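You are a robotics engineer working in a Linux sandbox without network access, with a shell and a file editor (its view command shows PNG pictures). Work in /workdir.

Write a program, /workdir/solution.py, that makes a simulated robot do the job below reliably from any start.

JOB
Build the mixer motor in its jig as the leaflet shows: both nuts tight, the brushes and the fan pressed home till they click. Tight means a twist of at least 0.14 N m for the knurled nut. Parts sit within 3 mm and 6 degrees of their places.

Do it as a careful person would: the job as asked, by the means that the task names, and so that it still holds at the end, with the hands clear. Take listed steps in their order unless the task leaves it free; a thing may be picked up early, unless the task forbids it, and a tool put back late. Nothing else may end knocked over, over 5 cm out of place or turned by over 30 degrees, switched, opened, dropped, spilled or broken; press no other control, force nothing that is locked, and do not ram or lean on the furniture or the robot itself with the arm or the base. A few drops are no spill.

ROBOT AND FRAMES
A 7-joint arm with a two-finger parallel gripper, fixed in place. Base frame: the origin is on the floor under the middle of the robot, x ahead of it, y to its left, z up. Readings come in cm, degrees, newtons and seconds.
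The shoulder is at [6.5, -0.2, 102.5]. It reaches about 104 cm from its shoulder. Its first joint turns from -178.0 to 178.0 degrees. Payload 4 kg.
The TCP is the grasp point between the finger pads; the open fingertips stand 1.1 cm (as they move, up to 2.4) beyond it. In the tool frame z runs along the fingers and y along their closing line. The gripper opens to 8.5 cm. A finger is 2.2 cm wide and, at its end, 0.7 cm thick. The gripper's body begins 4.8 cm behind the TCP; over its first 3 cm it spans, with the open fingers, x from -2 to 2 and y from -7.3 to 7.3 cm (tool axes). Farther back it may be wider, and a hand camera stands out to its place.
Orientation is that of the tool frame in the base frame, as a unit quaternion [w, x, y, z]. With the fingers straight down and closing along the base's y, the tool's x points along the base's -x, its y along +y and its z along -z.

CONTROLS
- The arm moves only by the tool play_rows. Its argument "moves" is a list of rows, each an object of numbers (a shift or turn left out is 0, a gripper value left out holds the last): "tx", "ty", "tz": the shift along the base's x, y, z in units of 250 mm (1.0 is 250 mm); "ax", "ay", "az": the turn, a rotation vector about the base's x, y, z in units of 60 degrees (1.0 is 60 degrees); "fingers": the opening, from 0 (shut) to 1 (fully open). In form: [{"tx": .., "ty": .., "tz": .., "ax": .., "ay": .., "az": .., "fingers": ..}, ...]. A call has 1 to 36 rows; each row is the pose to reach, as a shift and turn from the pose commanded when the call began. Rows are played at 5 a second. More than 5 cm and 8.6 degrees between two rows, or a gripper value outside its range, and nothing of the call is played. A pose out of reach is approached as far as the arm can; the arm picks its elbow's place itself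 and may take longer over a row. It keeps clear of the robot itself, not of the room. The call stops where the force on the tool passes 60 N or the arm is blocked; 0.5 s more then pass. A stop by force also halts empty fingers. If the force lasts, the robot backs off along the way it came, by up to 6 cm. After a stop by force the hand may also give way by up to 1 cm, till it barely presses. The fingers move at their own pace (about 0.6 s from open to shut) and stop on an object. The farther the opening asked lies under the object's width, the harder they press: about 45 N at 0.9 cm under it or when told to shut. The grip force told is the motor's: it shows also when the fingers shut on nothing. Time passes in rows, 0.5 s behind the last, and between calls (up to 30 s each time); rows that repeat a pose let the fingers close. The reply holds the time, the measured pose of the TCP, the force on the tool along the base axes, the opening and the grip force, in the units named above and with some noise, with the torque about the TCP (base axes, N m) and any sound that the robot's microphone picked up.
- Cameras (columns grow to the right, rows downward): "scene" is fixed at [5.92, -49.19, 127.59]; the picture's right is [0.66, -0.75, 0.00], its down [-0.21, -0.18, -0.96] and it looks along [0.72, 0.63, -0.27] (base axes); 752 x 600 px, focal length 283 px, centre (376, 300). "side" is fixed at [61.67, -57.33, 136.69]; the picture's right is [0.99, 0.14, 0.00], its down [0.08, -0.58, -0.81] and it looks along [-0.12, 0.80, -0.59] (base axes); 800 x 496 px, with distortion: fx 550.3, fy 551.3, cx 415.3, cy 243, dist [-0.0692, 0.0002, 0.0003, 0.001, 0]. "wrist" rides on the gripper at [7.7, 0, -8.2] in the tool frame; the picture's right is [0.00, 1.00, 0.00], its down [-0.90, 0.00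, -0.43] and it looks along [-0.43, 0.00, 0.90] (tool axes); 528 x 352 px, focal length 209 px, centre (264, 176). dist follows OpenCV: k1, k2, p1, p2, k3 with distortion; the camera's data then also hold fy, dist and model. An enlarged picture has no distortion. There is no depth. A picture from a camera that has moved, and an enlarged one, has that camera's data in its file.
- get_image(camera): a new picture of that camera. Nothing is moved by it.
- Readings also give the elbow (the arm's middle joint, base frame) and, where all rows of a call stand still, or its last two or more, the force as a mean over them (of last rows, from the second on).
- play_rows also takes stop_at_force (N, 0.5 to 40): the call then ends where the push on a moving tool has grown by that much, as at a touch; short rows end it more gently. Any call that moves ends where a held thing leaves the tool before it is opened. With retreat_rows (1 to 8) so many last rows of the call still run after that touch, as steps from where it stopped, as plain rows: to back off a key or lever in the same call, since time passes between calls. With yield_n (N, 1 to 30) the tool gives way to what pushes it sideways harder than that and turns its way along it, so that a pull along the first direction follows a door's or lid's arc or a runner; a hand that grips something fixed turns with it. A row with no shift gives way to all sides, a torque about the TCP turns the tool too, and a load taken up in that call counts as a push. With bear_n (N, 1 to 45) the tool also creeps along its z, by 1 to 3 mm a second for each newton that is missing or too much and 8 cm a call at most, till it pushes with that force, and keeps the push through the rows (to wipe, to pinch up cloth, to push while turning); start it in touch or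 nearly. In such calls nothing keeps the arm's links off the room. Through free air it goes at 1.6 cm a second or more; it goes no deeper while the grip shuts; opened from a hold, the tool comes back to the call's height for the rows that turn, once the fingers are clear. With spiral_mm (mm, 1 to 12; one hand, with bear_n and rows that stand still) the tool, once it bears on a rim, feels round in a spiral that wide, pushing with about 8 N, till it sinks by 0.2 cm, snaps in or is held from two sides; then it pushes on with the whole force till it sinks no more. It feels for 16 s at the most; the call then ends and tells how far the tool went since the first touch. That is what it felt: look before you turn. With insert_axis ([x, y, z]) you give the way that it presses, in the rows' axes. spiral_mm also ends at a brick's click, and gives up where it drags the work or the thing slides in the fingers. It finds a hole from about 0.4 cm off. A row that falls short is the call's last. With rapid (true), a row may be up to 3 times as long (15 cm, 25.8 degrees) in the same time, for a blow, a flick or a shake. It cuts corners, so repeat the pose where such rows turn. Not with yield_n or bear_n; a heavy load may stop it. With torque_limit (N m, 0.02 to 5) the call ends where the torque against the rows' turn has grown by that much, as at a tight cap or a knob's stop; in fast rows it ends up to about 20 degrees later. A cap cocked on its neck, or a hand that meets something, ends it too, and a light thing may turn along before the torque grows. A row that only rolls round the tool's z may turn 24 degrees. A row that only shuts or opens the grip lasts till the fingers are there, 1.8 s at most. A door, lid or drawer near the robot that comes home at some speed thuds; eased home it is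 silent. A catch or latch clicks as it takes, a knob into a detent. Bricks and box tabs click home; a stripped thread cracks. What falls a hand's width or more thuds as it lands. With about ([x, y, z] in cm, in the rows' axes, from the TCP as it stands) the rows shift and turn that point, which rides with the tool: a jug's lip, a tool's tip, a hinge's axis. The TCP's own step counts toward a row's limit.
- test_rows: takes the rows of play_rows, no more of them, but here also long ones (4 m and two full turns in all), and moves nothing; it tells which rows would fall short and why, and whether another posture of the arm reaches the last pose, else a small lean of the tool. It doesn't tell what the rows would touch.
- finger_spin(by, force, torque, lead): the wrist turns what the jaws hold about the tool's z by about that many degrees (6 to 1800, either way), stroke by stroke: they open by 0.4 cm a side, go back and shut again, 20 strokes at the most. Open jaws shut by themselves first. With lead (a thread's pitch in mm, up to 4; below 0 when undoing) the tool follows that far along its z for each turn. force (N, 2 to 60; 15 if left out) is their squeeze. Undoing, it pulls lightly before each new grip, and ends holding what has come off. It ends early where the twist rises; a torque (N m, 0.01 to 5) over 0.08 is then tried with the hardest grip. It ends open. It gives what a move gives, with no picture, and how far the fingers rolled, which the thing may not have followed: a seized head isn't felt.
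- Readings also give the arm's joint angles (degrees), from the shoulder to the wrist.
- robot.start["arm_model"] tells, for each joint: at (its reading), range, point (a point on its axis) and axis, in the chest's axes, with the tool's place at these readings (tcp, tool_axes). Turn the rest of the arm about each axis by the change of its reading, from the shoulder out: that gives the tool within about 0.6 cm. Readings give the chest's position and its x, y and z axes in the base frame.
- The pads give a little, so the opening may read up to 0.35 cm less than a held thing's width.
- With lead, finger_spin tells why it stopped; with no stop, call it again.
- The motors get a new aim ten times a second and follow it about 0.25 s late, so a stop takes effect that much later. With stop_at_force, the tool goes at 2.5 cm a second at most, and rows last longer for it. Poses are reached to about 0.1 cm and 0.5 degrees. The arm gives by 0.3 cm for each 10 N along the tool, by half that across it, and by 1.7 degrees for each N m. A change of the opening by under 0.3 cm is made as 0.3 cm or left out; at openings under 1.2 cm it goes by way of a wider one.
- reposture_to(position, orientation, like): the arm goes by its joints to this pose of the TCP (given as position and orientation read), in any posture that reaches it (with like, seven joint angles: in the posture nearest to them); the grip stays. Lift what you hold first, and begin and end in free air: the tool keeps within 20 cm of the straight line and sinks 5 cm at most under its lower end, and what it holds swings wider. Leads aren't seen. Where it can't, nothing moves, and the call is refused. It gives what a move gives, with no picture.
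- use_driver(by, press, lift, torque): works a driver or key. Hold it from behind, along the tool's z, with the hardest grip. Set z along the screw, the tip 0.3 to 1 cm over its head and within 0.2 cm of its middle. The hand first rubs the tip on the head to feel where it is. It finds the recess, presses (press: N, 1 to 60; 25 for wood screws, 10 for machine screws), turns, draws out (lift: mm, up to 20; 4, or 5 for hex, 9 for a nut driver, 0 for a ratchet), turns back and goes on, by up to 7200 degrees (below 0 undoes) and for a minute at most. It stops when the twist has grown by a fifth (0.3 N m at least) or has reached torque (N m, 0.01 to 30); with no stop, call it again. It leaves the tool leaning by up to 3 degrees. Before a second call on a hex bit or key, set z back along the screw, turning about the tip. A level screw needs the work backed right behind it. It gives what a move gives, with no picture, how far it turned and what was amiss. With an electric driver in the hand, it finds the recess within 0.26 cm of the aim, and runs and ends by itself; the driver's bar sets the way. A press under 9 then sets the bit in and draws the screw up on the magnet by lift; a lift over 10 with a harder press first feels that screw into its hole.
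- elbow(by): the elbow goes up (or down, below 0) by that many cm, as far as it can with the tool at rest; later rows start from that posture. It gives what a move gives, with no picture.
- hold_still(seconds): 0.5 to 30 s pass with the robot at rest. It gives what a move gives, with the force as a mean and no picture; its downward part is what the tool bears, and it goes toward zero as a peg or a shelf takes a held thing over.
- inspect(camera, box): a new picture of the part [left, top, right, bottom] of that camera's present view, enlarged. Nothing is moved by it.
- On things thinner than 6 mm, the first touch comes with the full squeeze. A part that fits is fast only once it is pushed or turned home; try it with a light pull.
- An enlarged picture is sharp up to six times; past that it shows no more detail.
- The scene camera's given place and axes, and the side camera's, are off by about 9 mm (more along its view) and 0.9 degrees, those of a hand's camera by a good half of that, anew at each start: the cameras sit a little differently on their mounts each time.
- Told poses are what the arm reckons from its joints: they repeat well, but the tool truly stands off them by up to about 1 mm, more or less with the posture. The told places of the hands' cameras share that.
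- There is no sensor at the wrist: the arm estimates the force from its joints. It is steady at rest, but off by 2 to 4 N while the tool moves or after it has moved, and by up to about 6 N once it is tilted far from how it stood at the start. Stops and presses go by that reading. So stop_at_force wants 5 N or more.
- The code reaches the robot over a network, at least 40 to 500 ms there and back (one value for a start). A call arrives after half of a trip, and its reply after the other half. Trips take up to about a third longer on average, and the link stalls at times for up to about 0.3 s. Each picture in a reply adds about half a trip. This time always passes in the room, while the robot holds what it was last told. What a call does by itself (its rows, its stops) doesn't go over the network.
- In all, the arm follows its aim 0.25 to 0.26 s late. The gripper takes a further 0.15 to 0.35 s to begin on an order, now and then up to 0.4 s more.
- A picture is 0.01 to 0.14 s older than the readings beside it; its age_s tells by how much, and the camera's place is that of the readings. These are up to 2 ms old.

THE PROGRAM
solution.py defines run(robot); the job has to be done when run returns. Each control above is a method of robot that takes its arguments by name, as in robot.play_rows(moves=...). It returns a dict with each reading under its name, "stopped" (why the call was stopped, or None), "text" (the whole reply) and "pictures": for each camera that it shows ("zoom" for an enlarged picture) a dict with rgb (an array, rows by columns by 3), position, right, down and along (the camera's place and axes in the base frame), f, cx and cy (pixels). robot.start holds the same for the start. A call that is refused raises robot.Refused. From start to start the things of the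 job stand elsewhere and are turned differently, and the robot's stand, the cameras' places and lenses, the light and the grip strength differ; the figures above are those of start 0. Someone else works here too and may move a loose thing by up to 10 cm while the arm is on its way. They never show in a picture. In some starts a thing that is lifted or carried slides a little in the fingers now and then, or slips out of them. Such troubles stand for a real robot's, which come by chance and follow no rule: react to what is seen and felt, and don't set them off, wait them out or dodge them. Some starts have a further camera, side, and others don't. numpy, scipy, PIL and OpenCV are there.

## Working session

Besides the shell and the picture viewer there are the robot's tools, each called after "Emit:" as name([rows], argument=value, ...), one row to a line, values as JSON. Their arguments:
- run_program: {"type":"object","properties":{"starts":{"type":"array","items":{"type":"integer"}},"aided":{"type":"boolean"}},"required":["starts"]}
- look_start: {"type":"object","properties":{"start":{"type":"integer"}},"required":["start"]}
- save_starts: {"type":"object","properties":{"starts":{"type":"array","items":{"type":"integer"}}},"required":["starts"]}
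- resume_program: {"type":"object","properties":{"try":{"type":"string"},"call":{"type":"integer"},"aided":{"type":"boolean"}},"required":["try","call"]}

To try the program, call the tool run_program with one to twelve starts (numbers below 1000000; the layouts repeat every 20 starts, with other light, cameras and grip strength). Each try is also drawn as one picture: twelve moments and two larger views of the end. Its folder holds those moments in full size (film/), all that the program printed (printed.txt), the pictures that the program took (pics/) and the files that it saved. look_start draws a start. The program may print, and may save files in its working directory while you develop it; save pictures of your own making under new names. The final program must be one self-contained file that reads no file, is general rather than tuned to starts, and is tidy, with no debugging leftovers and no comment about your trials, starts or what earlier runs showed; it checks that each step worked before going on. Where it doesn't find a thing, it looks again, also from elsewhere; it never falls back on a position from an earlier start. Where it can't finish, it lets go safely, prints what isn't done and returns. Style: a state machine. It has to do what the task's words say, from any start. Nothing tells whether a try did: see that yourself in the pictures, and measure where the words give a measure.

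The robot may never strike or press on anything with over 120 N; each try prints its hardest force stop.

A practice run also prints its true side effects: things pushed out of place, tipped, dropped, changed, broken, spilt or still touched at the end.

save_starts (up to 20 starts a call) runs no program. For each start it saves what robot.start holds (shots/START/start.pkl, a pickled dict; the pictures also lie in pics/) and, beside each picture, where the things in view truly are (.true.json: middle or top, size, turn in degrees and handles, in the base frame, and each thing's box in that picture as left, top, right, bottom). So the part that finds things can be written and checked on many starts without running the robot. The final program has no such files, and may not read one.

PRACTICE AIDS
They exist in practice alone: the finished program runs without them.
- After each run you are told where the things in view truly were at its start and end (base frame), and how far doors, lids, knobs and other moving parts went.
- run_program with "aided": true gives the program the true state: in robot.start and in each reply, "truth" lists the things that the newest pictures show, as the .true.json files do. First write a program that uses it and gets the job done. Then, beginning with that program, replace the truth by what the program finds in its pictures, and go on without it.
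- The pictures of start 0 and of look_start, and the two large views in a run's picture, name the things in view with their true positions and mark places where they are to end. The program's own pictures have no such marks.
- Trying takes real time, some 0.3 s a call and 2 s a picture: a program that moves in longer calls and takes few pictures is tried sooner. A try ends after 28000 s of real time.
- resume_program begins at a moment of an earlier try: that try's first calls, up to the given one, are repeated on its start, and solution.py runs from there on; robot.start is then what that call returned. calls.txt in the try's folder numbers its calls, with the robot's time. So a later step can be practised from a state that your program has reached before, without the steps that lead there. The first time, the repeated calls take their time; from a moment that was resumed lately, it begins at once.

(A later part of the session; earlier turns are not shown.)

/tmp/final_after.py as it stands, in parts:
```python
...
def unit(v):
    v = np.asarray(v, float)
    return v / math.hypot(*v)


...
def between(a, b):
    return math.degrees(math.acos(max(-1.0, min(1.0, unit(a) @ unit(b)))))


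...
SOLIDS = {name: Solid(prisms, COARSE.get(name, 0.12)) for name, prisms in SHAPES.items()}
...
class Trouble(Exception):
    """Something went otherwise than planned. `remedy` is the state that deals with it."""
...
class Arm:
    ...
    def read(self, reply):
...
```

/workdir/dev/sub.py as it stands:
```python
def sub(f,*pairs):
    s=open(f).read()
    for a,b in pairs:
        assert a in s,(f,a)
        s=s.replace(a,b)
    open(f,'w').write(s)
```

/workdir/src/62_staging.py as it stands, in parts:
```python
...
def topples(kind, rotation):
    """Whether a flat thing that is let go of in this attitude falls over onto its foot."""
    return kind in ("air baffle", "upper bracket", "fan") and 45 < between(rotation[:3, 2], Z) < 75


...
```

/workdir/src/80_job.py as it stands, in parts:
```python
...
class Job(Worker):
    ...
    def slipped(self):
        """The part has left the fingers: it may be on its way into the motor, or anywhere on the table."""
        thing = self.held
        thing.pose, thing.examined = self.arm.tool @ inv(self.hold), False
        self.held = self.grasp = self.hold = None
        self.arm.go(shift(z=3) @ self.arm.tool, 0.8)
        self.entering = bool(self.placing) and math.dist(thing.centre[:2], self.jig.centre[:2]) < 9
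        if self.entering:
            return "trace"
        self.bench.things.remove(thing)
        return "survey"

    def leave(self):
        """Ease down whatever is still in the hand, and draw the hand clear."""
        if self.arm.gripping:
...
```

```bash
cd /workdir && cat src/40_arm.py src/70_hand.py
```

```text
# ---------------------------------------------------------------- the arm

FULL_OPEN = 8.5


class Trouble(Exception):
    """Something went otherwise than planned. `remedy` is the state that deals with it."""

    def __init__(self, what, remedy="recover"):
        super().__init__(what)
        self.remedy = remedy


class Eye:
    """Where the hand camera sits on the tool, as told and as calibrated, and how it renders the table's blue."""

    def __init__(self, told):
        self.told, self.mount, self.doubt = told, told, 1.0
        self.table = None


def camera_pose(picture):
    axes = np.column_stack([picture["right"], picture["down"], picture["along"]])
    return pose(picture["position"], Rotation.from_matrix(axes).as_matrix())


class Arm:
    def __init__(self, robot):
        self.robot, self.heard, self.gripping = robot, [], False
        self.read(robot.start)
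        self.aim, self.asked = self.tool, self.opening
        model, chest = robot.start["arm_model"], np.array(robot.start["chest position"])
        points = np.array(model["point"]) + chest
        self.shoulder = np.r_[points[0, :2], points[1, 2]]
        self.upper_arm = np.linalg.norm(points[3] - points[1])
        self.forearm = np.linalg.norm(points[5] - points[3])
        self.hand = np.linalg.norm(np.array(model["tcp"]) + chest - points[5])
        self.lens = robot.start["pictures"]["wrist"]
        self.eye = Eye(inv(self.tool) @ camera_pose(self.lens))

    def read(self, reply):
        w, x, y, z = reply["orientation"]
        self.tool = pose(reply["position"], Rotation.from_quat([x, y, z, w]).as_matrix())
        self.force, self.torque = np.array(reply["ft_force"]), np.array(reply["torque"])
        self.opening, self.joints = reply["width"], reply["joint angles"]
        self.stopped, self.text = reply["stopped"], reply["text"]
        self.listen(reply)
        return reply

    def listen(self, reply):
        for line in re.findall(r"^heard: (.*)$", reply["text"], re.MULTILINE):
            self.heard = self.heard + re.findall(r"\w+", line)
        return reply

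    @property
    def shied(self):
        """Whether the last move ended only because the arm came near the robot's own stand."""
        return "robot's body" in (self.stopped or "")

    @property
    def twisted(self):
        """Whether the wrist or the shoulder has gone over into its mirrored posture, where it soon meets its limits."""
        return self.joints[5] < 0 and abs(self.joints[4]) > 95 or abs(self.joints[2]) > 90

    # -- what the arm can reach

    def polar(self, tool):
        """Bearing, distance and height round the shoulder, then the tool's lean (two numbers) and roll."""
        offset = tool[:3, 3] - self.shoulder
        local = turn(Z, -heading(offset)) @ tool[:3, :3]
        lean = swing(-Z, local[:, 2])
        roll = heading(lean.T @ local[:, 0])
        return np.r_[heading(offset), np.hypot(*offset[:2]), tool[2, 3], rotvec(lean)[:2], roll]

    def here(self):
        """The tool's polar pose, its roll counted on past half a turn as the wrist has it."""
        polar = self.polar(self.tool)
        if abs(polar[5]) > 140 and polar[5] * self.joints[6] < 0:
            polar[5] -= 360 * np.sign(polar[5])
        return polar

    def from_polar(self, polar):
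        bearing, distance, height, lean_x, lean_y, roll = polar
        lean = Rotation.from_rotvec([lean_x, lean_y, 0], degrees=True).as_matrix()
        position = np.r_[(self.shoulder + turn(Z, bearing) @ X * distance)[:2], height]
        return pose(position, turn(Z, bearing) @ lean @ tool_down(roll))

    def spare(self, tool):
        """How much reach is to spare (cm), at the elbow or at the wrist."""
        x, y, z = (tool[:3, 3] - self.hand * tool[:3, 2] - self.shoulder).tolist()
        out, length, a, b = math.hypot(x, y), math.hypot(x, y, z), self.upper_arm, self.forearm
        cosine = (b * b + length * length - a * a) / (2 * b * length)
        droop = math.acos(min(1.0, max(-1.0, cosine))) - math.asin(z / length)
        fold = between((x, y, -out * math.tan(droop)) if droop < math.pi / 2 else -Z, tool[:3, 2])
        return min(a + b - 0.6 - length, length - 27, out - 20, (114 - fold) / 3)

    # -- moving

    def play(self, poses, opening=None, base=None, **options):
        """Play poses as rows. They count from the measured pose unless `base` is given."""
        base = self.tool if base is None else base
        if opening is not None:
            self.asked = float(np.clip(opening, 0, FULL_OPEN))
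        for first in range(0, len(poses), 36):
            rows = []
            for p in poses[first:first + 36]:
                numbers = np.r_[(p[:3, 3] - base[:3, 3]) / 25, rotvec(p @ inv(base)) / 60]
                rows.append(dict(zip(("tx", "ty", "tz", "ax", "ay", "az"), map(float, numbers))))
                if opening is not None:
                    rows[-1]["fingers"] = self.asked / FULL_OPEN
                if len(rows) > 1 and np.linalg.norm(numbers[3:]) > 2.9:
                    break
            self.read(self.robot.play_rows(moves=rows, **options))
            base = self.aim = self.tool if self.stopped else poses[first + len(rows) - 1]
            if self.gripping and (self.opening < self.asked + 0.1 or "left the tool" in (self.stopped or "")):
                note("LOST", width=self.opening, asked=self.asked, at=self.tool[:3, 3], text=self.stopped, heard=self.heard)
                self.gripping = False
                raise Trouble("the part slipped out of the fingers", "slipped")
            if self.stopped:
                return False
            if len(rows) < len(poses[first:first + 36]):
                return self.play(poses[first + len(rows):], None, base, **options)
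        return True

    @staticmethod
    def line(start, goal, step=4.0, angle=7.5):
        rows = max(apart(start, goal) / step, np.linalg.norm(rotvec(goal @ inv(start))) / angle)
        count = max(1, math.ceil(rows))
        return [blend(start, goal, (i + 1) / count) for i in range(count)]

    def go(self, goal, step=4.0, opening=None, **options):
        return self.play(self.line(self.tool, goal, step), opening, **options)

    def push(self, offset, step=0.2, **options):
        """Move the commanded pose on by an offset, whatever the tool has met."""
        return self.play(self.line(self.aim, pose(offset) @ self.aim, step), base=self.aim, **options)

    def set_fingers(self, opening):
        self.play([self.aim], opening, base=self.aim)

    def raise_elbow(self, slack):
        """Bring the elbow back to its top if the upper arm has turned by more than `slack`."""
        if slack < abs(self.joints[2]) < 90:
            self.read(self.robot.elbow(by=25))

    def reposture(self, roll=None):
        """Go by the joints into the usual posture, elbow up and wrist unturned, at a pose close by."""
        bearing, _, height, _, _, rolled = self.polar(self.tool).tolist()
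        roll = np.clip(rolled, -140, 140) if roll is None else roll
        for distance, rise, turned_to in itertools.product((45, 51, 40), (0, 5), (roll, 0, 90, -90)):
            goal = self.from_polar([bearing, distance, height + rise, 0, 0, turned_to])
            x, y, z, w = Rotation.from_matrix(goal[:3, :3]).as_quat().tolist()
            with contextlib.suppress(self.robot.Refused):
                self.read(self.robot.reposture_to(position=goal[:3, 3].tolist(), orientation=[w, x, y, z],
                                                  like=[bearing, 10, 0, 90, 0, 80, float(turned_to)]))
                note("REPOSTURE", joints=self.joints, how=(distance, rise, turned_to))
                self.aim = self.tool
                return
        note("REPOSTURE refused", joints=self.joints)

    # -- seeing

    def look(self, box):
        picture = self.listen(self.robot.inspect(camera="wrist", box=[int(round(b)) for b in box]))["pictures"]["zoom"]
        camera = camera_pose(picture)
        return View(picture, camera @ inv(self.eye.told), self.opening, self.eye)

    def look_at(self, points, margin=0.6):
        """An enlarged picture that takes in these points."""
        height, width = self.lens["rgb"].shape[:2]
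        local = carry(inv(self.tool @ self.eye.mount), points)
        depth = np.maximum(local[:, 2:], 3.0)
        pixels = local[:, :2] / depth * self.lens["f"] + (self.lens["cx"], self.lens["cy"])
        pixels = np.clip(pixels, 0, (width, height))
        rim = margin * self.lens["f"] / depth.min()
        share = np.clip(((np.ptp(pixels, axis=0) + 2 * rim) / (width, height)).max(), 1 / 6, 0.9)
        size = share * np.array([width, height])
        corner = np.clip((pixels.min(0) + pixels.max(0) - size) / 2, 0, (width, height) - size)
        return self.look(np.r_[corner, corner + size])


# ---------------------------------------------------------------- the hand at work

SQUEEZE = {"air baffle": 0.6, "fan": 0.9}       # how far under a thing's width the fingers are told to go, if not 1 cm


def fit_in_hand(view, thing, grip, guess, screens, spread, usual):
    """The pose of a held thing, and the share of its contour found.

    One picture tells distances poorly, so the plainest account that fits is taken: the thing lies within
    `spread` of the guess; or, with less than the `usual` share there, it has sunk and turned, or slid any way.
    """
    axes, pivot = view.tool[:3, :3], (*grip.at, (grip.z0 + grip.z1) / 2)
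    span = np.arange(-20, 21) * 0.11
    offsets = np.array([(x, 0, z) for x in span for z in span]) @ axes.T
    doubts = 0.06 * np.hypot(offsets[:, 0], offsets[:, 1]) + np.where(offsets[:, 2] > 0, 0.06, -0.02) * offsets[:, 2]

    def placing(x):
        """For a shift, then turns about the closing line, the thing's axis and the tool's x."""
        rotation = turn(axes[:, 1], x[3]) @ turn(guess[:3, 2], x[4]) @ turn(axes[:, 0], x[5])
        return nudged(guess, np.r_[x[:3], rotvec(rotation)], pivot)

    def scan(pitches, rolls):
        turns = [np.array([0, 0, 0, pitch, roll, 0.0]) for pitch in pitches for roll in rolls]
        scores = np.array([sweep(thing.solid, placing(x), offsets, [view], 0.11, screens) - doubts for x in turns])
        best, offset = np.unravel_index(scores.argmax(), scores.shape)
        return np.r_[offsets[offset], turns[best][3:]]

    def fit(start, sigma, margin):
        x, share = align([(view, thing.solid, placing, screens)], (*sigma, 0.4), 0.3, start)
        return share - margin, placing(x), share

    near = fit(None, (*spread, 1), 0)
    if near[0] > 0.92 * usual:
        return near[1:]
    step = float(np.clip(18 / thing.solid.size, 2.0, 8))
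    slid = scan(np.arange(-round(45 / step), round(45 / step) + 1) * step, [0])
    if thing.kind not in ROUND:
        slid = scan([slid[3]], np.arange(-5, 6) * 2.5)
        slid = scan(slid[3] + np.arange(-3, 4) * step, [slid[4]])
    fits = [near, fit(slid, (0.04, 0.04, 2, 20, 6), 0.06), fit(slid, (2, 2, 2, 20, 6), 0.16)]
    note("hand fit", shares=[found[2] for found in fits])
    return max(fits, key=lambda found: found[0])[1:]


class Worker:
    """Looking, carrying and gripping, with a record of the bench and of what the hand holds."""

    def __init__(self, robot):
        self.arm, self.bench = Arm(robot), None
        self.held = self.grasp = self.hold = self.origin = None
        self.unsure, self.shares = False, []

    def room(self, *ignored):
        load = carry(inv(self.hold), self.held.solid.skin[::2]) if self.held else None
        return Room(self.bench, self.held, *ignored, load=load)

    # -- moving

    def approach(self, goal, opening=None):
        """Follow a free way toward the goal. Returns whether the tool got there."""
        arm = self.arm
        for _ in range(4):
            path = route(arm, self.room(), goal, opening or arm.opening, 2.5 if self.held else 4.0)
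            if arm.play(path or [goal], opening) or not arm.shied:
                break
        if arm.stopped and not arm.shied:
            raise Trouble("the arm was stopped on its way")
        if 1.0 < apart(arm.tool, goal) < 4.0:
            arm.go(goal, 2.0)
        return apart(arm.tool, goal) < 1.0 and np.linalg.norm(rotvec(goal @ inv(arm.tool))) < 5

    def rise(self, anew=False):
        """Go up into the free air, and take the arm's usual posture there if it has lost it, or `anew`."""
        arm = self.arm
        bearing, roll = arm.here()[[0, 5]]
        if arm.joints[5] < 0 and abs(arm.joints[4]) > 60:       # a mirrored wrist has its range on the other side
            roll = min(roll, -60) if arm.joints[6] > 0 else max(roll, 60)
        arrived = self.approach(arm.from_polar([bearing, 45, arm.shoulder[2] + 8, 0, 0, np.clip(roll, -140, 140)]))
        if (anew or arm.twisted or not arrived) and arm.tool[2, 3] > arm.shoulder[2]:
            arm.reposture()

    def travel(self, goal, opening=None):
        """Go there past everything. The fingers narrow at the start of the way, but widen at its end."""
        arm = self.arm
        narrow = opening if opening is not None and opening < arm.opening else None
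        if arm.twisted or not self.approach(goal, narrow):
            self.rise(anew=True)
            if not self.approach(goal, narrow):
                raise Trouble("the arm fell short")
        if opening is not None and opening > arm.opening + 0.3:
            arm.set_fingers(opening)

    def edge_on(self, goal, pace, force=7):
        """Go straight on toward the goal until the tool is really held up. Returns whether it got there."""
        arm = self.arm
        for _ in range(8):
            before = apart(arm.tool, goal)
            if arm.go(goal, pace, stop_at_force=force):
                return True
            if before - apart(arm.tool, goal) < 0.07:
                break
        return False

    # -- looking

    def viewpoints(self, point, distance):
        """Poses from which the hand camera has this point before it, clear of the fingers."""
        arm = self.arm
        bearing = arm.polar(pose(point))[0]
        ray = unit(arm.eye.mount[:3, :3] @ (0, -0.1, 1))
        for lean in (0, -15, -30, -45, 15):
            for roll in range(-140, 141, 35):
                rotation = arm.from_polar([bearing, 1, 0, 0, lean, roll])[:3, :3]
                yield pose(point - rotation @ (arm.eye.mount[:3, 3] + ray * distance), rotation), abs(lean) / 60

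    def view_of(self, thing, earlier, margin):
        """Go where the thing shows well, from a new side, and take its picture."""
        arm, room = self.arm, self.room()
        points = carry(thing.pose, thing.solid.contours(carry(inv(thing.pose), thing.centre + 30 * Z))[:, :3])
        middle, size = (points.min(0) + points.max(0)) / 2, np.linalg.norm(np.ptp(points, axis=0)) / 2
        screens, ranked, roll = self.bench.screens(middle, thing), [], arm.here()[5]
        for extra in (0, 4, 8, 14):
            for tool, cost in self.viewpoints(middle, 12.4 + 1.3 * (size + margin) + extra):
                sight = carry(tool, arm.eye.mount[:3, 3]) - middle
                cost += extra / 10 + strain(arm, tool)
                cost += apart(tool, arm.tool) / 60 + abs(arm.polar(tool)[5] - roll) / 250
                cost += sum(max(0, 42 - between(sight, view.camera[:3, 3] - middle)) / 14 for view in earlier)
                cost += max(0, between(sight, Z) - 35) / 15
                ranked.append((cost, tool))
        best_cost, best = math.inf, None
        for cost, tool in sorted(ranked, key=lambda pair: pair[0]):
            if cost < best_cost and room.gap(tool, FULL_OPEN) > 2.5:
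                hidden, eye = np.zeros(len(points[::8]), bool), carry(tool, arm.eye.mount[:3, 3])
                for solid, at in screens:
                    hidden |= solid.hides(carry(inv(at), points[::8] + 0.1 * Z), carry(inv(at), eye))
                if cost + 4 * hidden.mean() < best_cost:
                    best_cost, best = cost + 4 * hidden.mean(), tool
        if best is None:
            raise Trouble(f"there is no place from which to see the {thing.kind}")
        self.travel(best, FULL_OPEN)
        return arm.look_at(points, margin)

    def views_of(self, thing, margin=2.0):
        first = self.view_of(thing, [], margin)
        return [first, self.view_of(thing, [first], margin)]

    # -- gripping

    def take(self, thing, grasp):
        """Pick the thing up, after a last look at it from close by; after a miss, a little lower."""
        arm, opening = self.arm, open_wide(grasp.grip)
        thing.tried.append(thing.pose @ grasp.hold)
        self.travel(thing.pose @ grasp.hold @ shift(z=-4.5), opening)
        view = arm.look_at(thing.skin[::10], 0.8)
        screens = self.bench.screens(thing.centre, thing)
        placed, share = refine(thing.solid, thing.pose, [view], (0.15, 0.15, 0.02, 0.2, 0.2, 0.5), 0.3, screens)
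        note("pre-grasp", thing, placed, share, [view])
        if share < 0.33:
            raise Trouble(f"the {thing.kind} is no longer there")
        thing.pose = placed
        goal = shift(z=-0.07 * (thing.misses % 3)) @ thing.pose @ grasp.hold
        if not self.edge_on(goal, 0.4):
            thing.misses = 0
            arm.go(arm.tool @ shift(z=-4), 1.0)
            raise Trouble(f"the fingers met something at the {thing.kind}")
        for _ in range(3):
            if apart(goal, arm.tool) > 0.06:
                arm.go(goal, 0.5)
        arm.set_fingers(max(0.0, grasp.grip.width - SQUEEZE.get(thing.kind, 1.0)))
        note("closed", width=arm.opening, want=grasp.grip.width, force=arm.force, err=arm.tool[:3, 3] - goal[:3, 3])
        if not -0.5 < arm.opening - grasp.grip.width < 0.25:
            arm.set_fingers(opening)
            arm.go(arm.tool @ shift(z=-4), 1.0)
            thing.misses += 1
            raise Trouble(f"the fingers missed the {thing.kind}")
        hold = inv(thing.pose) @ arm.tool
        hold = hold @ shift(y=carry(inv(hold), (*grasp.grip.at, grasp.grip.z1))[1])
        self.held, self.grasp, self.hold, self.shares = thing, grasp, hold, [0.4]
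        arm.gripping = True
        self.check_hold((0.08, 0.08, 0.015, 0.3))
        self.origin = arm.tool
        arm.go(shift(z=4) @ arm.tool, 0.7)

    def check_hold(self, spread=None, least=0.0):
        """See how the thing lies in the fingers; record that if it has moved by `least`. Returns whether it slid."""
        arm, thing, before = self.arm, self.held, self.hold
        notable = 0.1 + 0.025 * thing.solid.size
        if spread is None:      # seen from right above, a small thing hardly shows its height
            sight = arm.tool[:3, :3] @ (arm.eye.mount[:3, 3] - carry(inv(self.hold), thing.solid.middle))
            spread = (0.03, 0.03, 0.3 if thing.solid.size > 3 else 0.02 + 0.28 * ramp(between(sight, Z), 15, 32), 2.0)
        for _ in range(2):
            view = arm.look_at(carry(arm.tool @ inv(self.hold), thing.solid.skin[::10]), 1.0)
            guess = view.tool @ inv(self.hold)
            screens = self.bench.screens(guess[:3, 3], thing)
            placed, share = fit_in_hand(view, thing, self.grasp.grip, guess, screens, spread, max(self.shares))
            self.shares.append(share)
            moved = farthest(thing.solid, guess, placed)
            note("in hand", thing, placed, share, [view], by=moved, slid=(inv(view.tool) @ placed @ self.hold)[:3, 3], turn=rotvec(inv(view.tool) @ placed @ self.hold))
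            if share > 0.3 and moved > least * notable:
                self.hold = inv(placed) @ view.tool
            if moved < 0.6:
                break
        thing.pose = arm.tool @ inv(self.hold)
        swung = between(self.hold[2, :3], self.grasp.hold[2, :3]) > (4 if thing.kind == "armature" else 20)
        pinch = (*self.grasp.grip.at, self.grasp.grip.z1)
        crept = math.dist(carry(inv(self.hold), pinch), carry(inv(self.grasp.hold), pinch))
        self.unsure = share < 0.3 or swung or crept > 1.0
        note("SLID", when=self.unsure or farthest(thing.solid, inv(before), inv(self.hold)) > notable, kind=thing.kind, by=farthest(thing.solid, inv(before), inv(self.hold)), unsure=self.unsure)
        return farthest(thing.solid, inv(before), inv(self.hold)) > notable

    def let_go(self):
        arm, thing, width = self.arm, self.held, self.grasp.grip.width
        thing.pose, arm.gripping = arm.tool @ inv(self.hold), False
        self.held = self.grasp = self.hold = None
        arm.set_fingers(min(FULL_OPEN, width + 0.8))
```

```bash
cd /workdir && cat src/60_grasp.py src/20_parts.py; cat mk.sh; cat /tmp/t5.py; cat dev/sub.py
```

```text
# ---------------------------------------------------------------- the steps, and grasps that suit them

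# A grip pinches a line that runs along the part's z, from z0 to z1. `yaws` are the headings of the
# hand camera in the part's frame and `pitches` the fingers' angles to that line (None: any). The pads
# keep above `floor` (None: the grip only serves to shift the part).
Grip = namedtuple("Grip", "at z0 z1 floor width yaws cost pitches", defaults=[None])
ACROSS = (0, 180)
ALONG = (90, 270)
ASLANT = tuple(a + b for a in ACROSS for b in (-45, -30, -15, 15, 30, 45))
GRIPS = {
    "lower bracket": [Grip(at, 13.6, 16.5, 13.4, 0.58, yaws, cost)
                      for at in STUDS for yaws, cost in ((ALONG, 0), (None, 0.6))]
                     + [Grip(at, 5.6, 8.0, None, 0.58, ALONG + ACROSS, 0.3) for at in STUDS],
    "bearing": [Grip((0, 0), 0.15, 0.7, 0.13, 2.2, None, 0)],
    "air baffle": [Grip((0, 0), 0.8, 1.7, 0.8, 6.1, ACROSS, 0), Grip((0, 0), 0.8, 1.7, 0.8, 6.1, ASLANT, 0.8)],
    "field coil": [Grip((0, 0), 3.8, 6.3, 3.5, 5.5, ACROSS, 0), Grip((0, 0), 3.8, 6.3, 3.5, 5.7, ASLANT, 1.5),
                   Grip((0, 0), 6.5, 7.2, None, 5.0, ALONG, 2, (-90, -80, 80, 90))],
    "armature": [Grip((0, 0), 11.5, 13.5, 10.9, 2.38, None, 0), Grip((0, 0), 6, 9, 3, 3.57, None, 3),
                 Grip((0, 0), 6.5, 9, None, 3.57, None, 0),
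                 Grip((0, 0), 0.2, 1.8, None, 0.78, None, 6), Grip((0, 0), 14.7, 16.2, None, 0.78, None, 6)],
    "sleeve": [Grip((0, 0), 2.2, 4.2, 1.2, 1.2, None, 0)],
    "upper bracket": [Grip((0, 0), 1.2, 3.1, 1.0, 6.4, ACROSS, 0)]
                     + [Grip((0, y), 1.2, 3.1, 0.8, 2.2, ALONG, 3) for y in (2.5, -2.5)],
    "nut": [Grip((0, 0), 0.7, 1.6, 0.8, 1.9, None, 0)],
    "brush": [Grip((-1.35, 0), 0, 1.4, 0.2, 1.4, (0,), 0), Grip((-0.85, 0), 0, 1.4, None, 1.4, ACROSS, 0),
              Grip((0, 0), 0.3, 1.1, None, 3.4, ALONG, 2)],
    "fan": [Grip((0, 0), 0, 1.2, 0.1, 5.0, None, 0)],
}

# A step brings a part to one of its `homes` in the motor's frame, going along `way` for `lead` cm from
# where it first meets the motor; the last `tight` cm take force. It may be let go `drops` short of home.
# `pitch` is the range of angles between the fingers and the part's axis, with the best in the middle.
# It is aimed from `hover` cm off, by the `guide`: how far round the entry to look, and at which parts.
Step = namedtuple("Step", "title kind homes way lead tight drops pitch hover guide")
BY_STUD, BY_STUDS, BY_SHAFT = (3.4, ("lower bracket",)), (7.0, ("lower bracket",)), (3.4, ("armature",))


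def turned(home, step):
    return [home @ spin(Z, angle) for angle in range(0, 360, step)]


STEPS = [
    Step("lower bracket", "lower bracket", turned(shift(), 180), -Z,
         lead=0.8, tight=0, drops=(0,), pitch=(-15, 0, 35), hover=1.2, guide=(10.0, ("jig",))),
    Step("lower bearing", "bearing", turned(shift(z=1.7), 15), -Z,
         lead=0.4, tight=0.4, drops=(0.27, 0.4), pitch=(30, 35, 50), hover=1.2, guide=(6.0, ("lower bracket",))),
    Step("air baffle", "air baffle", turned(shift(z=3.6), 180), -Z,
         lead=11.7, tight=0, drops=(2.0, 2.3, 2.6, 3.0), pitch=(-10, 0, 20), hover=2.0, guide=BY_STUDS),
    Step("field coil", "field coil", turned(shift(z=4.28), 180), -Z,
         lead=11.4, tight=0, drops=(0,), pitch=(-10, 0, 20), hover=2.0, guide=BY_STUDS),
    Step("armature", "armature", turned(shift(z=0.8), 15), -Z,
         lead=10.7, tight=0, drops=(0,), pitch=(-10, 0, 60), hover=1.0, guide=(7.0, None)),
    *[Step("sleeve", "sleeve", turned(shift(x, 0, 10.45), 15), -Z,
           lead=6.25, tight=0, drops=(0, 0.5), pitch=(-10, 0, 50), hover=2.0, guide=BY_STUD) for x, _ in STUDS],
    Step("upper bracket", "upper bracket", turned(shift(z=12.15), 180), -Z,
         lead=3.85, tight=0, drops=(0,), pitch=(-10, 0, 20), hover=2.5, guide=BY_STUDS),
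    Step("upper bearing", "bearing", turned(shift(z=15.5), 15), -Z,
         lead=3.0, tight=2.8, drops=(0.27, 0.4), pitch=(0, 0, 0), hover=2.5, guide=BY_SHAFT),
    *[Step("nut", "nut", turned(shift(x, 0, 15.22), 15), -Z,
           lead=1.45, tight=0.6, drops=(0.3,), pitch=(0, 0, 0), hover=2.5, guide=BY_STUD) for x, _ in STUDS],
    *[Step("brush", "brush", [shift(0, 3.2 * side, 12.3) @ spin(Z, -90 * side)], -side * Y,
           lead=1.7, tight=0.8, drops=(0.8,), pitch=(0, 0, 0), hover=1.0, guide=(5.0, ("upper bracket",)))
      for side in (1, -1)],
    Step("fan", "fan", turned(shift(z=17.0), 30), -Z,
         lead=1.5, tight=1.2, drops=(0,), pitch=(0, 0, 0), hover=5.0, guide=BY_SHAFT),
]
Grasp = namedtuple("Grasp", "hold grip pitch")      # `hold` is the tool's pose in the part's frame
Placing = namedtuple("Placing", "cost home drop")


def pad_corners(width):
    tip = tip_reach(width)
    return np.array([(x, 0, z) for x in (-1.1, 1.1) for z in (tip, tip - 3.8)])


def grasps(thing, arm, table, pitches, fitting):
    """Grasps from above that keep off the table, for fitting the thing or for shifting it, each with its cost."""
    up = thing.pose[2, :3]
    outward = thing.pose[:3, :3].T @ (thing.centre - arm.shoulder) * (1, 1, 0)
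    level = heading(up if np.hypot(*up[:2]) > 0.15 else outward)
    for grip in [grip for grip in GRIPS[thing.kind] if grip.floor is not None or not fitting]:
        tip, corners = tip_reach(grip.width), pad_corners(grip.width)
        line = np.c_[np.tile(grip.at, (12, 1)), np.linspace(grip.z0, grip.z1, 12)]
        for yaw in grip.yaws or level + np.arange(0, 360, 15):
            for pitch in grip.pitches or pitches:
                rotation = turn(Z, yaw) @ turn(Y, -pitch) @ tool_down(0)
                if rotation[:, 2] @ up > -0.45 or abs(rotation[:, 1] @ up) > (0.45 if fitting else 0.72):
                    continue
                for aside in (0,) if pitch == 0 and up[2] > 0.9 else (0, -0.4, 0.4, -0.7, 0.7, -0.88, 0.88):
                    hold = pose(line.mean(0) - rotation @ (aside, 0, tip - 1.4), rotation)
                    lowest = min(hand_lowest(thing.pose @ hold, opening) for opening in (grip.width, open_wide(grip)))
                    clearance = 0.17 if between(rotation[:, 2], -up) < 15 else 0.09
                    back = (table + clearance - lowest) / -(rotation[:, 2] @ up)
                    if fitting and rotation[2, 2] < -0.2:
                        back = max(back, (grip.floor - carry(hold, corners)[:, 2].min()) / -rotation[2, 2])
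                    hold = hold @ shift(z=-max(back, 0))
                    local = carry(inv(hold), line)
                    inside = (np.abs(local[:, 0]) < 1.02) & (local[:, 2] < tip - 0.03)
                    if inside.mean() > min(0.4, 0.6 / (grip.z1 - grip.z0)):
                        cost = grip.cost + 1.5 * (1 - inside.mean()) + 0.2 * abs(local[inside, 0].mean())
                        yield cost + 2 * abs(rotation[:, 1] @ up), Grasp(hold, grip, pitch)


def tightness(gap, least=0.15):
    return math.inf if gap < least else 0.25 * max(0.0, 1 / gap - 1)


def open_wide(grip):
    return min(FULL_OPEN, grip.width + 1.2)


def pick_cost(thing, grasp, room):
    opening, tool = open_wide(grasp.grip), thing.pose @ grasp.hold
    if hand_gap(grasp.hold, opening, thing.solid.skin, 0.3) < 0.2 or room.hand_gap(tool, grasp.grip.width, 0.3) < 0.05:
        return math.inf
    return tightness(min(room.hand_gap(tool @ shift(z=-back), opening, 1.0) for back in (0, 2, 4.5)), 0.1)


def best_placing(arm, room, step, frame, hold, width):
    """The cheapest way to bring a part, held so, to one of the step's homes."""
    way, best = frame[:3, :3] @ step.way, Placing(math.inf, None, 0)
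    homes = [home @ spin(Z, -heading(hold[:, 1])) for home in step.homes] if step.kind in ROUND else step.homes
    costs = [max(strain(arm, pose(-way * back) @ frame @ home @ hold) for back in (0, step.lead + step.hover))
             for home in homes]
    for cost, index in sorted(zip(costs, range(len(costs)))):
        for drop in step.drops:
            total = cost + 0.5 * (drop - step.drops[0])
            if total < best.cost:
                tool = frame @ homes[index] @ hold
                gap = min(room.hand_gap(pose(-way * back) @ tool, width + 0.8, 1.0)
                          for back in np.linspace(drop + 0.12, max(step.lead, 3), 3))
                best = min(best, Placing(total + tightness(gap, 0.08), homes[index], drop), key=lambda p: p.cost)
    return best


def best_grasp(arm, room, thing, candidates, place_cost):
    """The cheapest of these grasps, counting the pick and what follows it."""
    ranked = []
    for cost, grasp in candidates:
        tool = thing.pose @ grasp.hold
        cost += max(strain(arm, tool), strain(arm, shift(z=4) @ tool), strain(arm, tool @ shift(z=-4.5)))
        cost += sum(1.5 for tried in thing.tried
                    if apart(tried, tool) < 1.5 and np.trace(tried[:3, :3].T @ tool[:3, :3]) > 2.9)
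        if cost < math.inf:
            ranked.append((cost, grasp))
    best_cost, best = math.inf, None
    for cost, grasp in sorted(ranked, key=lambda pair: pair[0]):
        if cost < best_cost:
            cost += pick_cost(thing, grasp, room)
        if cost < best_cost:
            cost += place_cost(grasp)
        if cost < best_cost:
            best_cost, best = cost, grasp
    return best_cost, best


def grasp_for_step(arm, room, thing, step, frame):
    least, best, most = step.pitch
    known = {}

    def place_cost(grasp):
        hold = grasp.hold
        if step.kind in ROUND:
            hold = spin(Z, -heading(hold[:, 1])) @ hold
        key = (np.round(hold, 2) + 0.0).tobytes()
        if key not in known:
            known[key] = best_placing(arm, room, step, frame, hold, grasp.grip.width).cost
        return known[key]

    candidates = grasps(thing, arm, room.bench.support(thing.centre), range(least, most + 1, 5), True)
    candidates = [(cost + abs(grasp.pitch - best) / 25, grasp) for cost, grasp in candidates]
    return best_grasp(arm, room, thing, candidates, place_cost)


# ---------------------------------------------------------------- the hand

def tip_reach(opening):
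    """How far the fingertips stand beyond the TCP."""
    return 1.13 + math.sqrt(5.715 ** 2 - (opening / 2 - 0.55) ** 2) - 4.355


def hand_boxes(opening):
    """The hand as boxes in the tool's frame: low corners, high corners, radii of the upright edges."""
    tip, y = tip_reach(opening), opening / 2
    finger = [(1.1, y, y + 0.75, tip - 3.8, tip),
              (0.8, y + 0.7, y + 1.4, tip - 3.8, tip - 0.6),
              (1.95, y + 0.1, y + 1.7, tip - 5.2, tip - 3.8),
              (1.4, y + 0.1, y + 3.15, tip - 5.7, tip - 4.4),
              (1.95, 0.6 + y * 0.3, min(y + 4.4, 7.3), tip - 7.2, tip - 5.2),
              (1.95, 0.0, 6.2 + y * 0.26, -9.5, tip - 7.2)]
    boxes = [(-x, min(s * a, s * b), z0, x, max(s * a, s * b), z1, 0) for x, a, b, z0, z1 in finger for s in (1, -1)]
    boxes += [(-2.0, -3.8, -7.9, 2.0, 3.8, -4.8, 0),      # palm
              (-3.8, -3.8, -14.2, 3.8, 3.8, -7.9, 3.8),
              (-5.0, -1.6, -14.2, -3.5, 1.6, -10.0, 0),   # cable socket
              (3.0, -1.2, -14.0, 7.0, 1.2, -9.5, 0),      # camera and its bracket
              (5.5, -2.3, -12.5, 11.0, 2.3, -6.4, 0),
              (0.0, -4.8, -19.0, 8.0, 4.8, -14.2, 1.5),
              (-4.8, -4.8, -36.0, 4.8, 4.8, -14.2, 4.8)]  # wrist
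    boxes = np.array(boxes)
    return boxes[:, :3], boxes[:, 3:6], boxes[:, 6]


SEEN_BOXES = slice(0, 13)


def hand_gap(tool, opening, points, most=3.0):
    """The distance from the hand to the nearest of the points, up to `most`."""
    low, high, radius = hand_boxes(opening)
    local = carry(inv(tool), points)
    local = local[((local > low.min(0) - most) & (local < high.max(0) + most)).all(1)]
    gap = most
    for a, b, r in zip(low, high, radius):
        q = np.abs(local - (a + b) / 2) - (b - a) / 2
        q = q[q.max(1) < gap]
        if len(q):
            side = np.hypot(*np.maximum(q[:, :2] + r, 0).T) + np.minimum((q[:, :2] + r).max(1), 0) - r
            depth = np.minimum(np.maximum(side, q[:, 2]), 0)
            gap = min(gap, (np.hypot(np.maximum(side, 0), np.maximum(q[:, 2], 0)) + depth).min())
    return float(gap)


def hand_lowest(tool, opening):
    low, high, radius = hand_boxes(opening)
    up = tool[2, :3]
    half = (high - low) / 2 - radius[:, None] * (1, 1, 0)
    return float(((low + high) / 2 @ up - half @ np.abs(up) - radius * np.hypot(*up[:2])).min() + tool[2, 3])
#!/bin/bash
# mk.sh [resume.pkl] [stop tuple] [from state] [hook file]
cd /workdir
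{ cat src/*.py; echo "RESUME = '$1'; STOP = ${2:-None}; FROM_STATE = '$3'"; cat dev/harness.py; [ -n "$4" ] && cat $4; } > solution.py
python -m py_compile solution.py
__name__='x'
exec(open('/workdir/dev/t_novel.py').read())
C=[c for c in drop_cases('057') if 'coil' in c[2]]
for c in C:
    print(c)
    job=load_state(c[0]); job.take_stock(); t0=time.time()
    Job.frame = property(lambda self: self.jig.pose @ shift(z=1.0))
    Job.step = property(lambda self: STEPS[3])
    p=job.part=[t for t in job.bench.loose() if t.kind=='field coil'][0]; p.pose=settled(job.bench,p.kind,p.pose)[0]
    print(p.pose)
    try: thing,g,st=job.next_move()
    except Trouble as e: print(e); continue
    if not st: print('direct',g.pitch); continue
    c,placed=job.stage(thing).best(g.hold,g.grip.width)
    print(thing.kind,g.pitch,g.grip.width,g.hold[:3,3],'pick',job.arm.polar(thing.pose@g.hold).round(),'put',job.arm.polar(placed@g.hold).round(),'tilt',round(between(placed[:3,2],Z)),'cost',round(c,1),'t',round(time.time()-t0),settled(job.bench,p.kind,placed)[1])
def sub(f,*pairs):
    s=open(f).read()
    for a,b in pairs:
        assert a in s,(f,a)
        s=s.replace(a,b)
    open(f,'w').write(s)
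```

```bash
cd /workdir && cp -r src /tmp/src_v061 && python - <<'E'
exec(open('dev/sub.py').read())
sub('src/62_staging.py',('''    return kind in ("air baffle", "upper bracket", "fan") and 45 < between(rotation[:3, 2], Z) < 75
''','''    if kind not in ("air baffle", "upper bracket", "fan") or not 45 < between(rotation[:3, 2], Z) < 75:
        return False
    skin = SOLIDS[kind].skin @ rotation[:3, :3].T
    return (skin[skin[:, 2].argmin()] - skin.mean(0))[:2] @ unit(rotation[:2, 2]) > 0.2
'''))
sub('src/80_job.py',('''            self.bench.things.remove(thing)
            return "survey"
        return "choose"

    # -- fitting''','''            self.bench.things.remove(thing)
            raise Trouble(f"the {thing.kind} had to be left to topple", "survey")
        return "choose"

    # -- fitting'''))
E
cat dev/tools.py | head -60; ls runs/061_start338/*.pkl | sed -n 1,200p | grep -i "plan" | head -40; cat src/45_world.py; grep -n "def rests_well" -A25 src/*.py; grep -n "def ups" -A22 src/*.py
```

```text
import sys, pickle, glob, json
sys.path.insert(0,'/workdir/dev')
_src=''.join(open(f).read() for f in sorted(glob.glob('/workdir/src/*.py')))
exec(compile(_src,'all_src','exec'),globals())
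np.set_printoptions(precision=3,suppress=True,linewidth=200)
M0=pose([7.557,-0.03,-8.234],np.array([[0,1,0],[-0.90265,0,-0.43037],[-0.43037,0,0.90265]]).T)
class E:
    mount=M0.copy(); doubt=0.6
def campose(z):
    return pose(z['position'],Rotation.from_matrix(np.column_stack([z['right'],z['down'],z['along']])).as_matrix())
def mkview(z,eye=E): return View(z,campose(z)@inv(M0),z.get('w',8.5),eye)
def rectify(v,frame,half,res=0.02,grid=1.0):
    hx,hy=half
    xs=np.arange(-hx,hx,res); ys=np.arange(hy,-hy,-res)
    P=np.stack(np.meshgrid(xs,ys,[0.]),-1)[:,:,0]
    px=v.project(carry(frame,P)).astype(np.float32)
    im=cv2.remap(v.rgb,px[...,0],px[...,1],cv2.INTER_CUBIC)
    if grid:
        o=im.copy()
        for g in np.arange(-20,20,grid):
            c=(255,0,0) if abs(g)<1e-6 else (0,255,0)
            cv2.line(o,(int(round((g+hx)/res)),0),(int(round((g+hx)/res)),5000),c,1); cv2.line(o,(0,int(round((hy-g)/res))),(5000,int(round((hy-g)/res))),c,1)
        im=cv2.addWeighted(im,0.7,o,0.3,0)
    return im
def overlay(v,items,sc=1.0,others=(),crop=False):
    im=cv2.resize(v.rgb,None,fx=sc,fy=sc,interpolation=cv2.INTER_CUBIC)
    for solid,at in items:
        e=v.visible(solid,at,others)
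        for u,w in (v.project(carry(at,e[:,:3]))+0.5)*sc-0.5:
            cv2.circle(im,(int(u*16),int(w*16)),10,(0,255,0),-1,cv2.LINE_AA,4)
    return im
def sheet(ims,cols,out='/tmp/m1.png'):
    h=max(i.shape[0] for i in ims); w=max(i.shape[1] for i in ims)
    ims=[np.pad(i,((0,h-i.shape[0]),(0,w-i.shape[1]),(0,0))) for i in ims]
    while len(ims)%cols: ims.append(np.zeros_like(ims[0]))
    cv2.imwrite(out,np.vstack([np.hstack(ims[i:i+cols]) for i in range(0,len(ims),cols)])[...,::-1])
def loop_report(solid,pairs,spread=0.04):
    """per rim: outward and height correction from (view,pose) pairs"""
    for k,prism in enumerate(solid.prisms):
        for t,z in ((0,prism.z0),(1,prism.z1)):
            p,n=prism.outline(0.02); tree=cKDTree(np.c_[p+n*prism.flare*t,np.full(len(p),z)])
            trs=[]
            for v,at in pairs:
                e=v.visible(solid,at); d,i=tree.query(e[:,:3]); m=(d<0.015)&(abs(e[:,5])<0.1)
                if m.sum()<5: continue
                e=e[m]; nn=np.c_[n[i[m]],np.zeros(m.sum())]
                tc=inv(v.camera)@at; tr=Trace(v,e,tc,0.2)
                J=[]
                for dd in (nn,np.tile(Z,(len(nn),1))):
                    J.append(((v.pixels(carry(tc,e[:,:3]+1e-3*dd))-tr.origin)*tr.normal).sum(1)/1e-3)
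                trs.append((tr,np.stack(J,1)))
            if not trs: continue
            x=np.zeros(2)
            for sp in (spread,spread,spread,spread*.6,spread*.6,0.015,0.015,0.015):
                A=np.eye(2)*0.3; b=-0.3*x; W=[]
                for tr,J in trs:
                    g,w=tr.match(J@x,sp); Jc=J/tr.scale; A=A+Jc.T@(Jc*w[:,None]); b=b+Jc.T@(g*w); W.append(w)
                x=x+np.linalg.solve(A,b)
            W=np.concatenate(W); size=2*(prism.half+prism.flare*t)
            if W.mean()>0.15: print(f'  {k} {"cut" if prism.cut else "add"} at {prism.at} size {size} -> {size+2*x[0]}  z {z:.2f} -> {z+x[1]:.3f}  n={len(W)} w={W.mean():.2f}')
runs/061_start338/s0087_0_plan.pkl
runs/061_start338/s0121_1_plan.pkl
runs/061_start338/s0184_2_plan.pkl
runs/061_start338/s0214_3_plan.pkl
runs/061_start338/s0249_4_plan.pkl
runs/061_start338/s0272_4_plan.pkl
runs/061_start338/s0306_5_plan.pkl
runs/061_start338/s0336_6_plan.pkl
runs/061_start338/s0367_7_plan.pkl
runs/061_start338/s0439_7_plan.pkl
runs/061_start338/s0462_7_plan.pkl
runs/061_start338/s0532_7_plan.pkl
runs/061_start338/s0536_7_plan.pkl
runs/061_start338/s0616_7_plan.pkl
runs/061_start338/s0692_7_plan.pkl
runs/061_start338/s0777_7_plan.pkl
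runs/061_start338/s0858_7_plan.pkl
runs/061_start338/s0941_7_plan.pkl
runs/061_start338/s1026_7_plan.pkl
runs/061_start338/s1108_7_plan.pkl
runs/061_start338/s1194_7_plan.pkl
runs/061_start338/s1274_7_plan.pkl
runs/061_start338/s1354_7_plan.pkl
runs/061_start338/s1434_7_plan.pkl
runs/061_start338/s1515_7_plan.pkl
runs/061_start338/s1601_7_plan.pkl
runs/061_start338/s1681_7_plan.pkl
runs/061_start338/s1759_7_plan.pkl
runs/061_start338/s1839_7_plan.pkl
runs/061_start338/s1923_7_plan.pkl
runs/061_start338/s2009_7_plan.pkl


# ---------------------------------------------------------------- what stands on the bench, and ways past it

class Thing:
    def __init__(self, kind, placed):
        self.kind, self.pose = kind, placed
        self.fitted, self.examined, self.doubted, self.flat = False, False, False, True
        self.shifts = self.misses = 0
        self.tried = []         # poses of the tool from which it was to be picked up

    @property
    def solid(self):
        return SOLIDS[self.kind]

    @property
    def skin(self):
        return carry(self.pose, self.solid.skin)

    @property
    def centre(self):
        return carry(self.pose, self.solid.middle)


class Bench:
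    def __init__(self, height):
        self.height, self.outline = height, np.zeros((0, 2))
        self.things, self.mirages = [], []

    def all(self, kind):
        return [thing for thing in self.things if thing.kind == kind]

    def loose(self):
        return [thing for thing in self.things if thing.kind in GRIPS and not thing.fitted]

    def support(self, points, kind=None):
        """The height of the table, jig or board at these points, or of a peg that this kind would sit on."""
        height = np.full(points.shape[:-1], float(self.height))
        for thing in self.all("jig") + self.all("board"):
            local, plate = carry(inv(thing.pose), points)[..., :2], thing.solid.prisms[0]
            height[(np.abs(local) < plate.half).all(-1)] = self.height + plate.z1
            for peg in PEGS if thing.kind == "board" and kind in ("bearing", "nut") else ():
                height[np.linalg.norm(local - peg, axis=-1) < 1.0] = self.height + (1.4 if kind == "bearing" else 2.0)
        return height

    def screens(self, near, *ignored):
        """The things that may hide something near this point."""
        return [(thing.solid, thing.pose) for thing in self.things
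                if thing not in ignored and np.linalg.norm(thing.centre - near) < thing.solid.size + 16]


class Room:
    """The free space over the bench, with some things left out and perhaps a load in the hand."""

    def __init__(self, bench, *ignored, load=None):
        self.bench, self.height, self.load = bench, bench.height, load
        self.points = np.vstack([thing.skin for thing in bench.things if thing not in ignored] + [np.full((1, 3), 1e3)])
        self.tree = cKDTree(self.points)

    def hand_gap(self, tool, opening, most=3.0):
        return hand_gap(tool, opening, self.points, most)

    def lowest(self, tool, opening):
        """The height of the lowest point of the hand and its load."""
        return min(hand_lowest(tool, opening), math.inf if self.load is None else carry(tool, self.load)[:, 2].min())

    def gap(self, tool, opening, most=3.0):
        gap = min(self.hand_gap(tool, opening, most), self.lowest(tool, opening) - self.height)
        if self.load is not None:
            gap = min(gap, self.tree.query(carry(tool, self.load), distance_upper_bound=most)[0].min())
        return gap


def strain(arm, tool):
    """What a pose costs the arm: little in the middle of its range, infinity beyond it."""
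    spare, bearing = arm.spare(tool), heading(tool[:3, 3] - arm.shoulder)
    if spare < 0 or abs(bearing) > 112:
        return math.inf
    roll = math.degrees(math.atan2(tool[1, 0] + tool[0, 1], tool[0, 0] - tool[1, 1]))
    return max(0, 3 - spare) / 3 + (wrap(roll - bearing) / 150) ** 4


def eased(arm, start, goal, pace):
    """Poses from one polar pose to another, gently started and ended."""
    way = goal - start
    shift_rows = np.linalg.norm([math.radians(way[0]) * max(start[1], goal[1]), way[1], way[2]]) / pace
    turn_rows = (abs(way[0] + way[5]) + np.hypot(*way[3:5]) * (1 + abs(way[5]) / 90)) / 7.5
    rows = max(shift_rows, turn_rows)
    if rows < 0.005:
        return []
    steps = np.r_[0.3, 0.7, np.ones(max(0, math.ceil(rows - 2))), 0.7, 0.3] if rows > 1 else np.ones(2)
    return [arm.from_polar(start + way * share) for share in np.cumsum(steps) / steps.sum()]


def raised(arm, polar, level):
    """The polar pose at this height, drawn in as far as the arm needs."""
    polar = polar.copy()
    polar[2] = level
    for change in sorted(np.arange(-16, 13, 1.0), key=abs):
        if arm.spare(arm.from_polar(polar + np.eye(6)[1] * change)) > 0.2:
            return polar + np.eye(6)[1] * change
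    return polar


def route(arm, room, goal, opening, pace=4.0):
    """A path to the goal that keeps clear of everything: direct, or else over the top."""
    start, end = arm.here(), arm.polar(goal)
    if abs(end[5]) > 175 and abs(start[5] - end[5]) > 300:
        end[5] -= 360 * np.sign(end[5])
    first, last = room.gap(arm.tool, opening), room.gap(goal, opening)

    def leg(a, b, most):
        """By how much a leg lacks the gap that it needs: `most`, or less near a tight end of the way."""
        checked, slack = eased(arm, a, b, 1.2), 0.0
        if not all(arm.spare(tool) > -0.3 for tool in checked[::3]):
            return -5.0
        for tool in checked:
            need = min(most, first - 0.15 + 0.2 * apart(tool, arm.tool), last - 0.15 + 0.2 * apart(tool, goal))
            slack = min(slack, room.gap(tool, opening, max(need, 0) + 0.1) - need)
        return slack

    if min(first, last) > 1 and leg(start, end, 2.2) >= 0:
        return eased(arm, start, end, pace)
    best, best_slack = None, -math.inf
    for level in max(start[2], end[2]) + np.arange(0, 40, 3.0):
        up, over = raised(arm, start, level), raised(arm, end, level)
        for corners in ([start, up, over, end],
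                        [start, up, np.r_[up[0], min(up[1], 52), level, 0, 0, up[5]],
                         np.r_[over[0], min(over[1], 52), level, 0, 0, over[5]], over, end]):
            needs = [min(first, 0.8) - 0.15] + [2.2] * (len(corners) - 3) + [min(last, 0.8) - 0.15]
            worst = min(leg(a, b, need) for a, b, need in zip(corners, corners[1:], needs))
            if worst > best_slack + 0.05 or worst >= 0:
                best, best_slack = corners, worst
            if worst >= 0:
                break
        if best_slack >= 0:
            break
    if best_slack < -0.6:
        raise Trouble("no free way for the arm")
    return [tool for a, b in zip(best, best[1:]) for tool in eased(arm, a, b, pace)]
src/55_census.py:284:def rests_well(kind, rotation):
src/55_census.py-285-    return any(between(up, rotation[2, :3]) < 2 for up in ups(kind, KINDS[kind].rests, rotation[2, :3]))
src/55_census.py-286-
src/55_census.py-287-
src/55_census.py-288-def fit_closely(bench, thing, views):
src/55_census.py-289-    """Fit a loose thing to close views. Returns its pose, the share of its contour found, and if it rests well."""
src/55_census.py-290-    kind, solid, screens = thing.kind, thing.solid, bench.screens(thing.centre, thing)
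src/55_census.py-291-    rough = max(0.14, solid.size / 40)
src/55_census.py-292-
src/55_census.py-293-    def best_of(guesses, keep, best=(None, -1.0)):
src/55_census.py-294-        reach, floor = max(1.15, 6 * rough), bench.height - 0.25
src/55_census.py-295-        tried = [search(solid, guess, views, reach, rough, (0,), 5 * rough, screens, floor) for guess in guesses]
src/55_census.py-296-        for guess, _ in sorted(tried, key=lambda pair: -pair[1])[:keep]:
src/55_census.py-297-            placed, share = refine(solid, guess, views, (0.4, 0.4, 0.4, 6, 6, 5), 0.3, screens)
src/55_census.py-298-            share *= likelihood(bench, kind, placed, views, screens)
src/55_census.py-299-            best = max(best, (placed, share), key=lambda pair: pair[1])
src/55_census.py-300-        return best
src/55_census.py-301-
src/55_census.py-302-    def doubtful(placed, share):
src/55_census.py-303-        skin = carry(placed, solid.skin)
src/55_census.py-304-        return share < 0.4 or settled(bench, kind, placed)[1] > 0.3 or (bench.support(skin) - skin[:, 2]).max() > 0.3
src/55_census.py-305-
src/55_census.py-306-    best = best_of(likely_turns(kind, thing.pose), 2)
src/55_census.py-307-    if doubtful(*best) or kind in ("nut", "sleeve", "brush"):
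src/55_census.py-308-        best = best_of(other_rests(bench, kind, thing.pose), 3, best)
src/55_census.py-309-    tilts = [turn(Z, yaw) @ X * size for size in (0.5, 1) for yaw in range(0, 360, 45)]
src/55_census.py:34:def ups(kind, attitudes, near):
src/55_census.py-35-    """A thing's own directions that may point up in these attitudes; of a round thing, those nearest to `near`."""
src/55_census.py-36-    alike = range(0, 360, KINDS[kind].rests[0][1] or 360)
src/55_census.py-37-    return [turn(Z, yaw) @ attitude[2] for attitude, _ in attitudes
src/55_census.py-38-            for yaw in ([heading(near) - heading(attitude[2])] if kind in ROUND else alike)]
src/55_census.py-39-
src/55_census.py-40-
src/55_census.py-41-def either_end(kind, placed):
src/55_census.py-42-    """The pose and, for a thing whose ends are alike, its reverse; but neither with its top downward."""
src/55_census.py-43-    if kind not in ("sleeve", "field coil"):
src/55_census.py-44-        return [placed]
src/55_census.py-45-    return [one for one in (placed, placed @ shift(z=SOLIDS[kind].high[2]) @ spin(X, 180)) if one[2, 2] > -0.15]
src/55_census.py-46-
src/55_census.py-47-
src/55_census.py-48-def likely_turns(kind, placed):
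src/55_census.py-49-    """The pose, and those that a thing of this kind is easily mistaken in."""
src/55_census.py-50-    yaws = {"brush": range(0, 360, 30), "armature": (0, 180), "board": (0, 180), "fan": (0, 10, 20)}.get(kind, (0,))
src/55_census.py-51-    return [nudged(placed, (0, 0, 0, 0, 0, yaw), PIVOTS.get(kind, (0, 0, 0))) for yaw in yaws]
src/55_census.py-52-
src/55_census.py-53-
src/55_census.py-54-def other_rests(bench, kind, placed):
src/55_census.py-55-    """All the poses in which a thing of this kind could rest where this one is."""
src/55_census.py-56-    solid, poses = SOLIDS[kind], []
```

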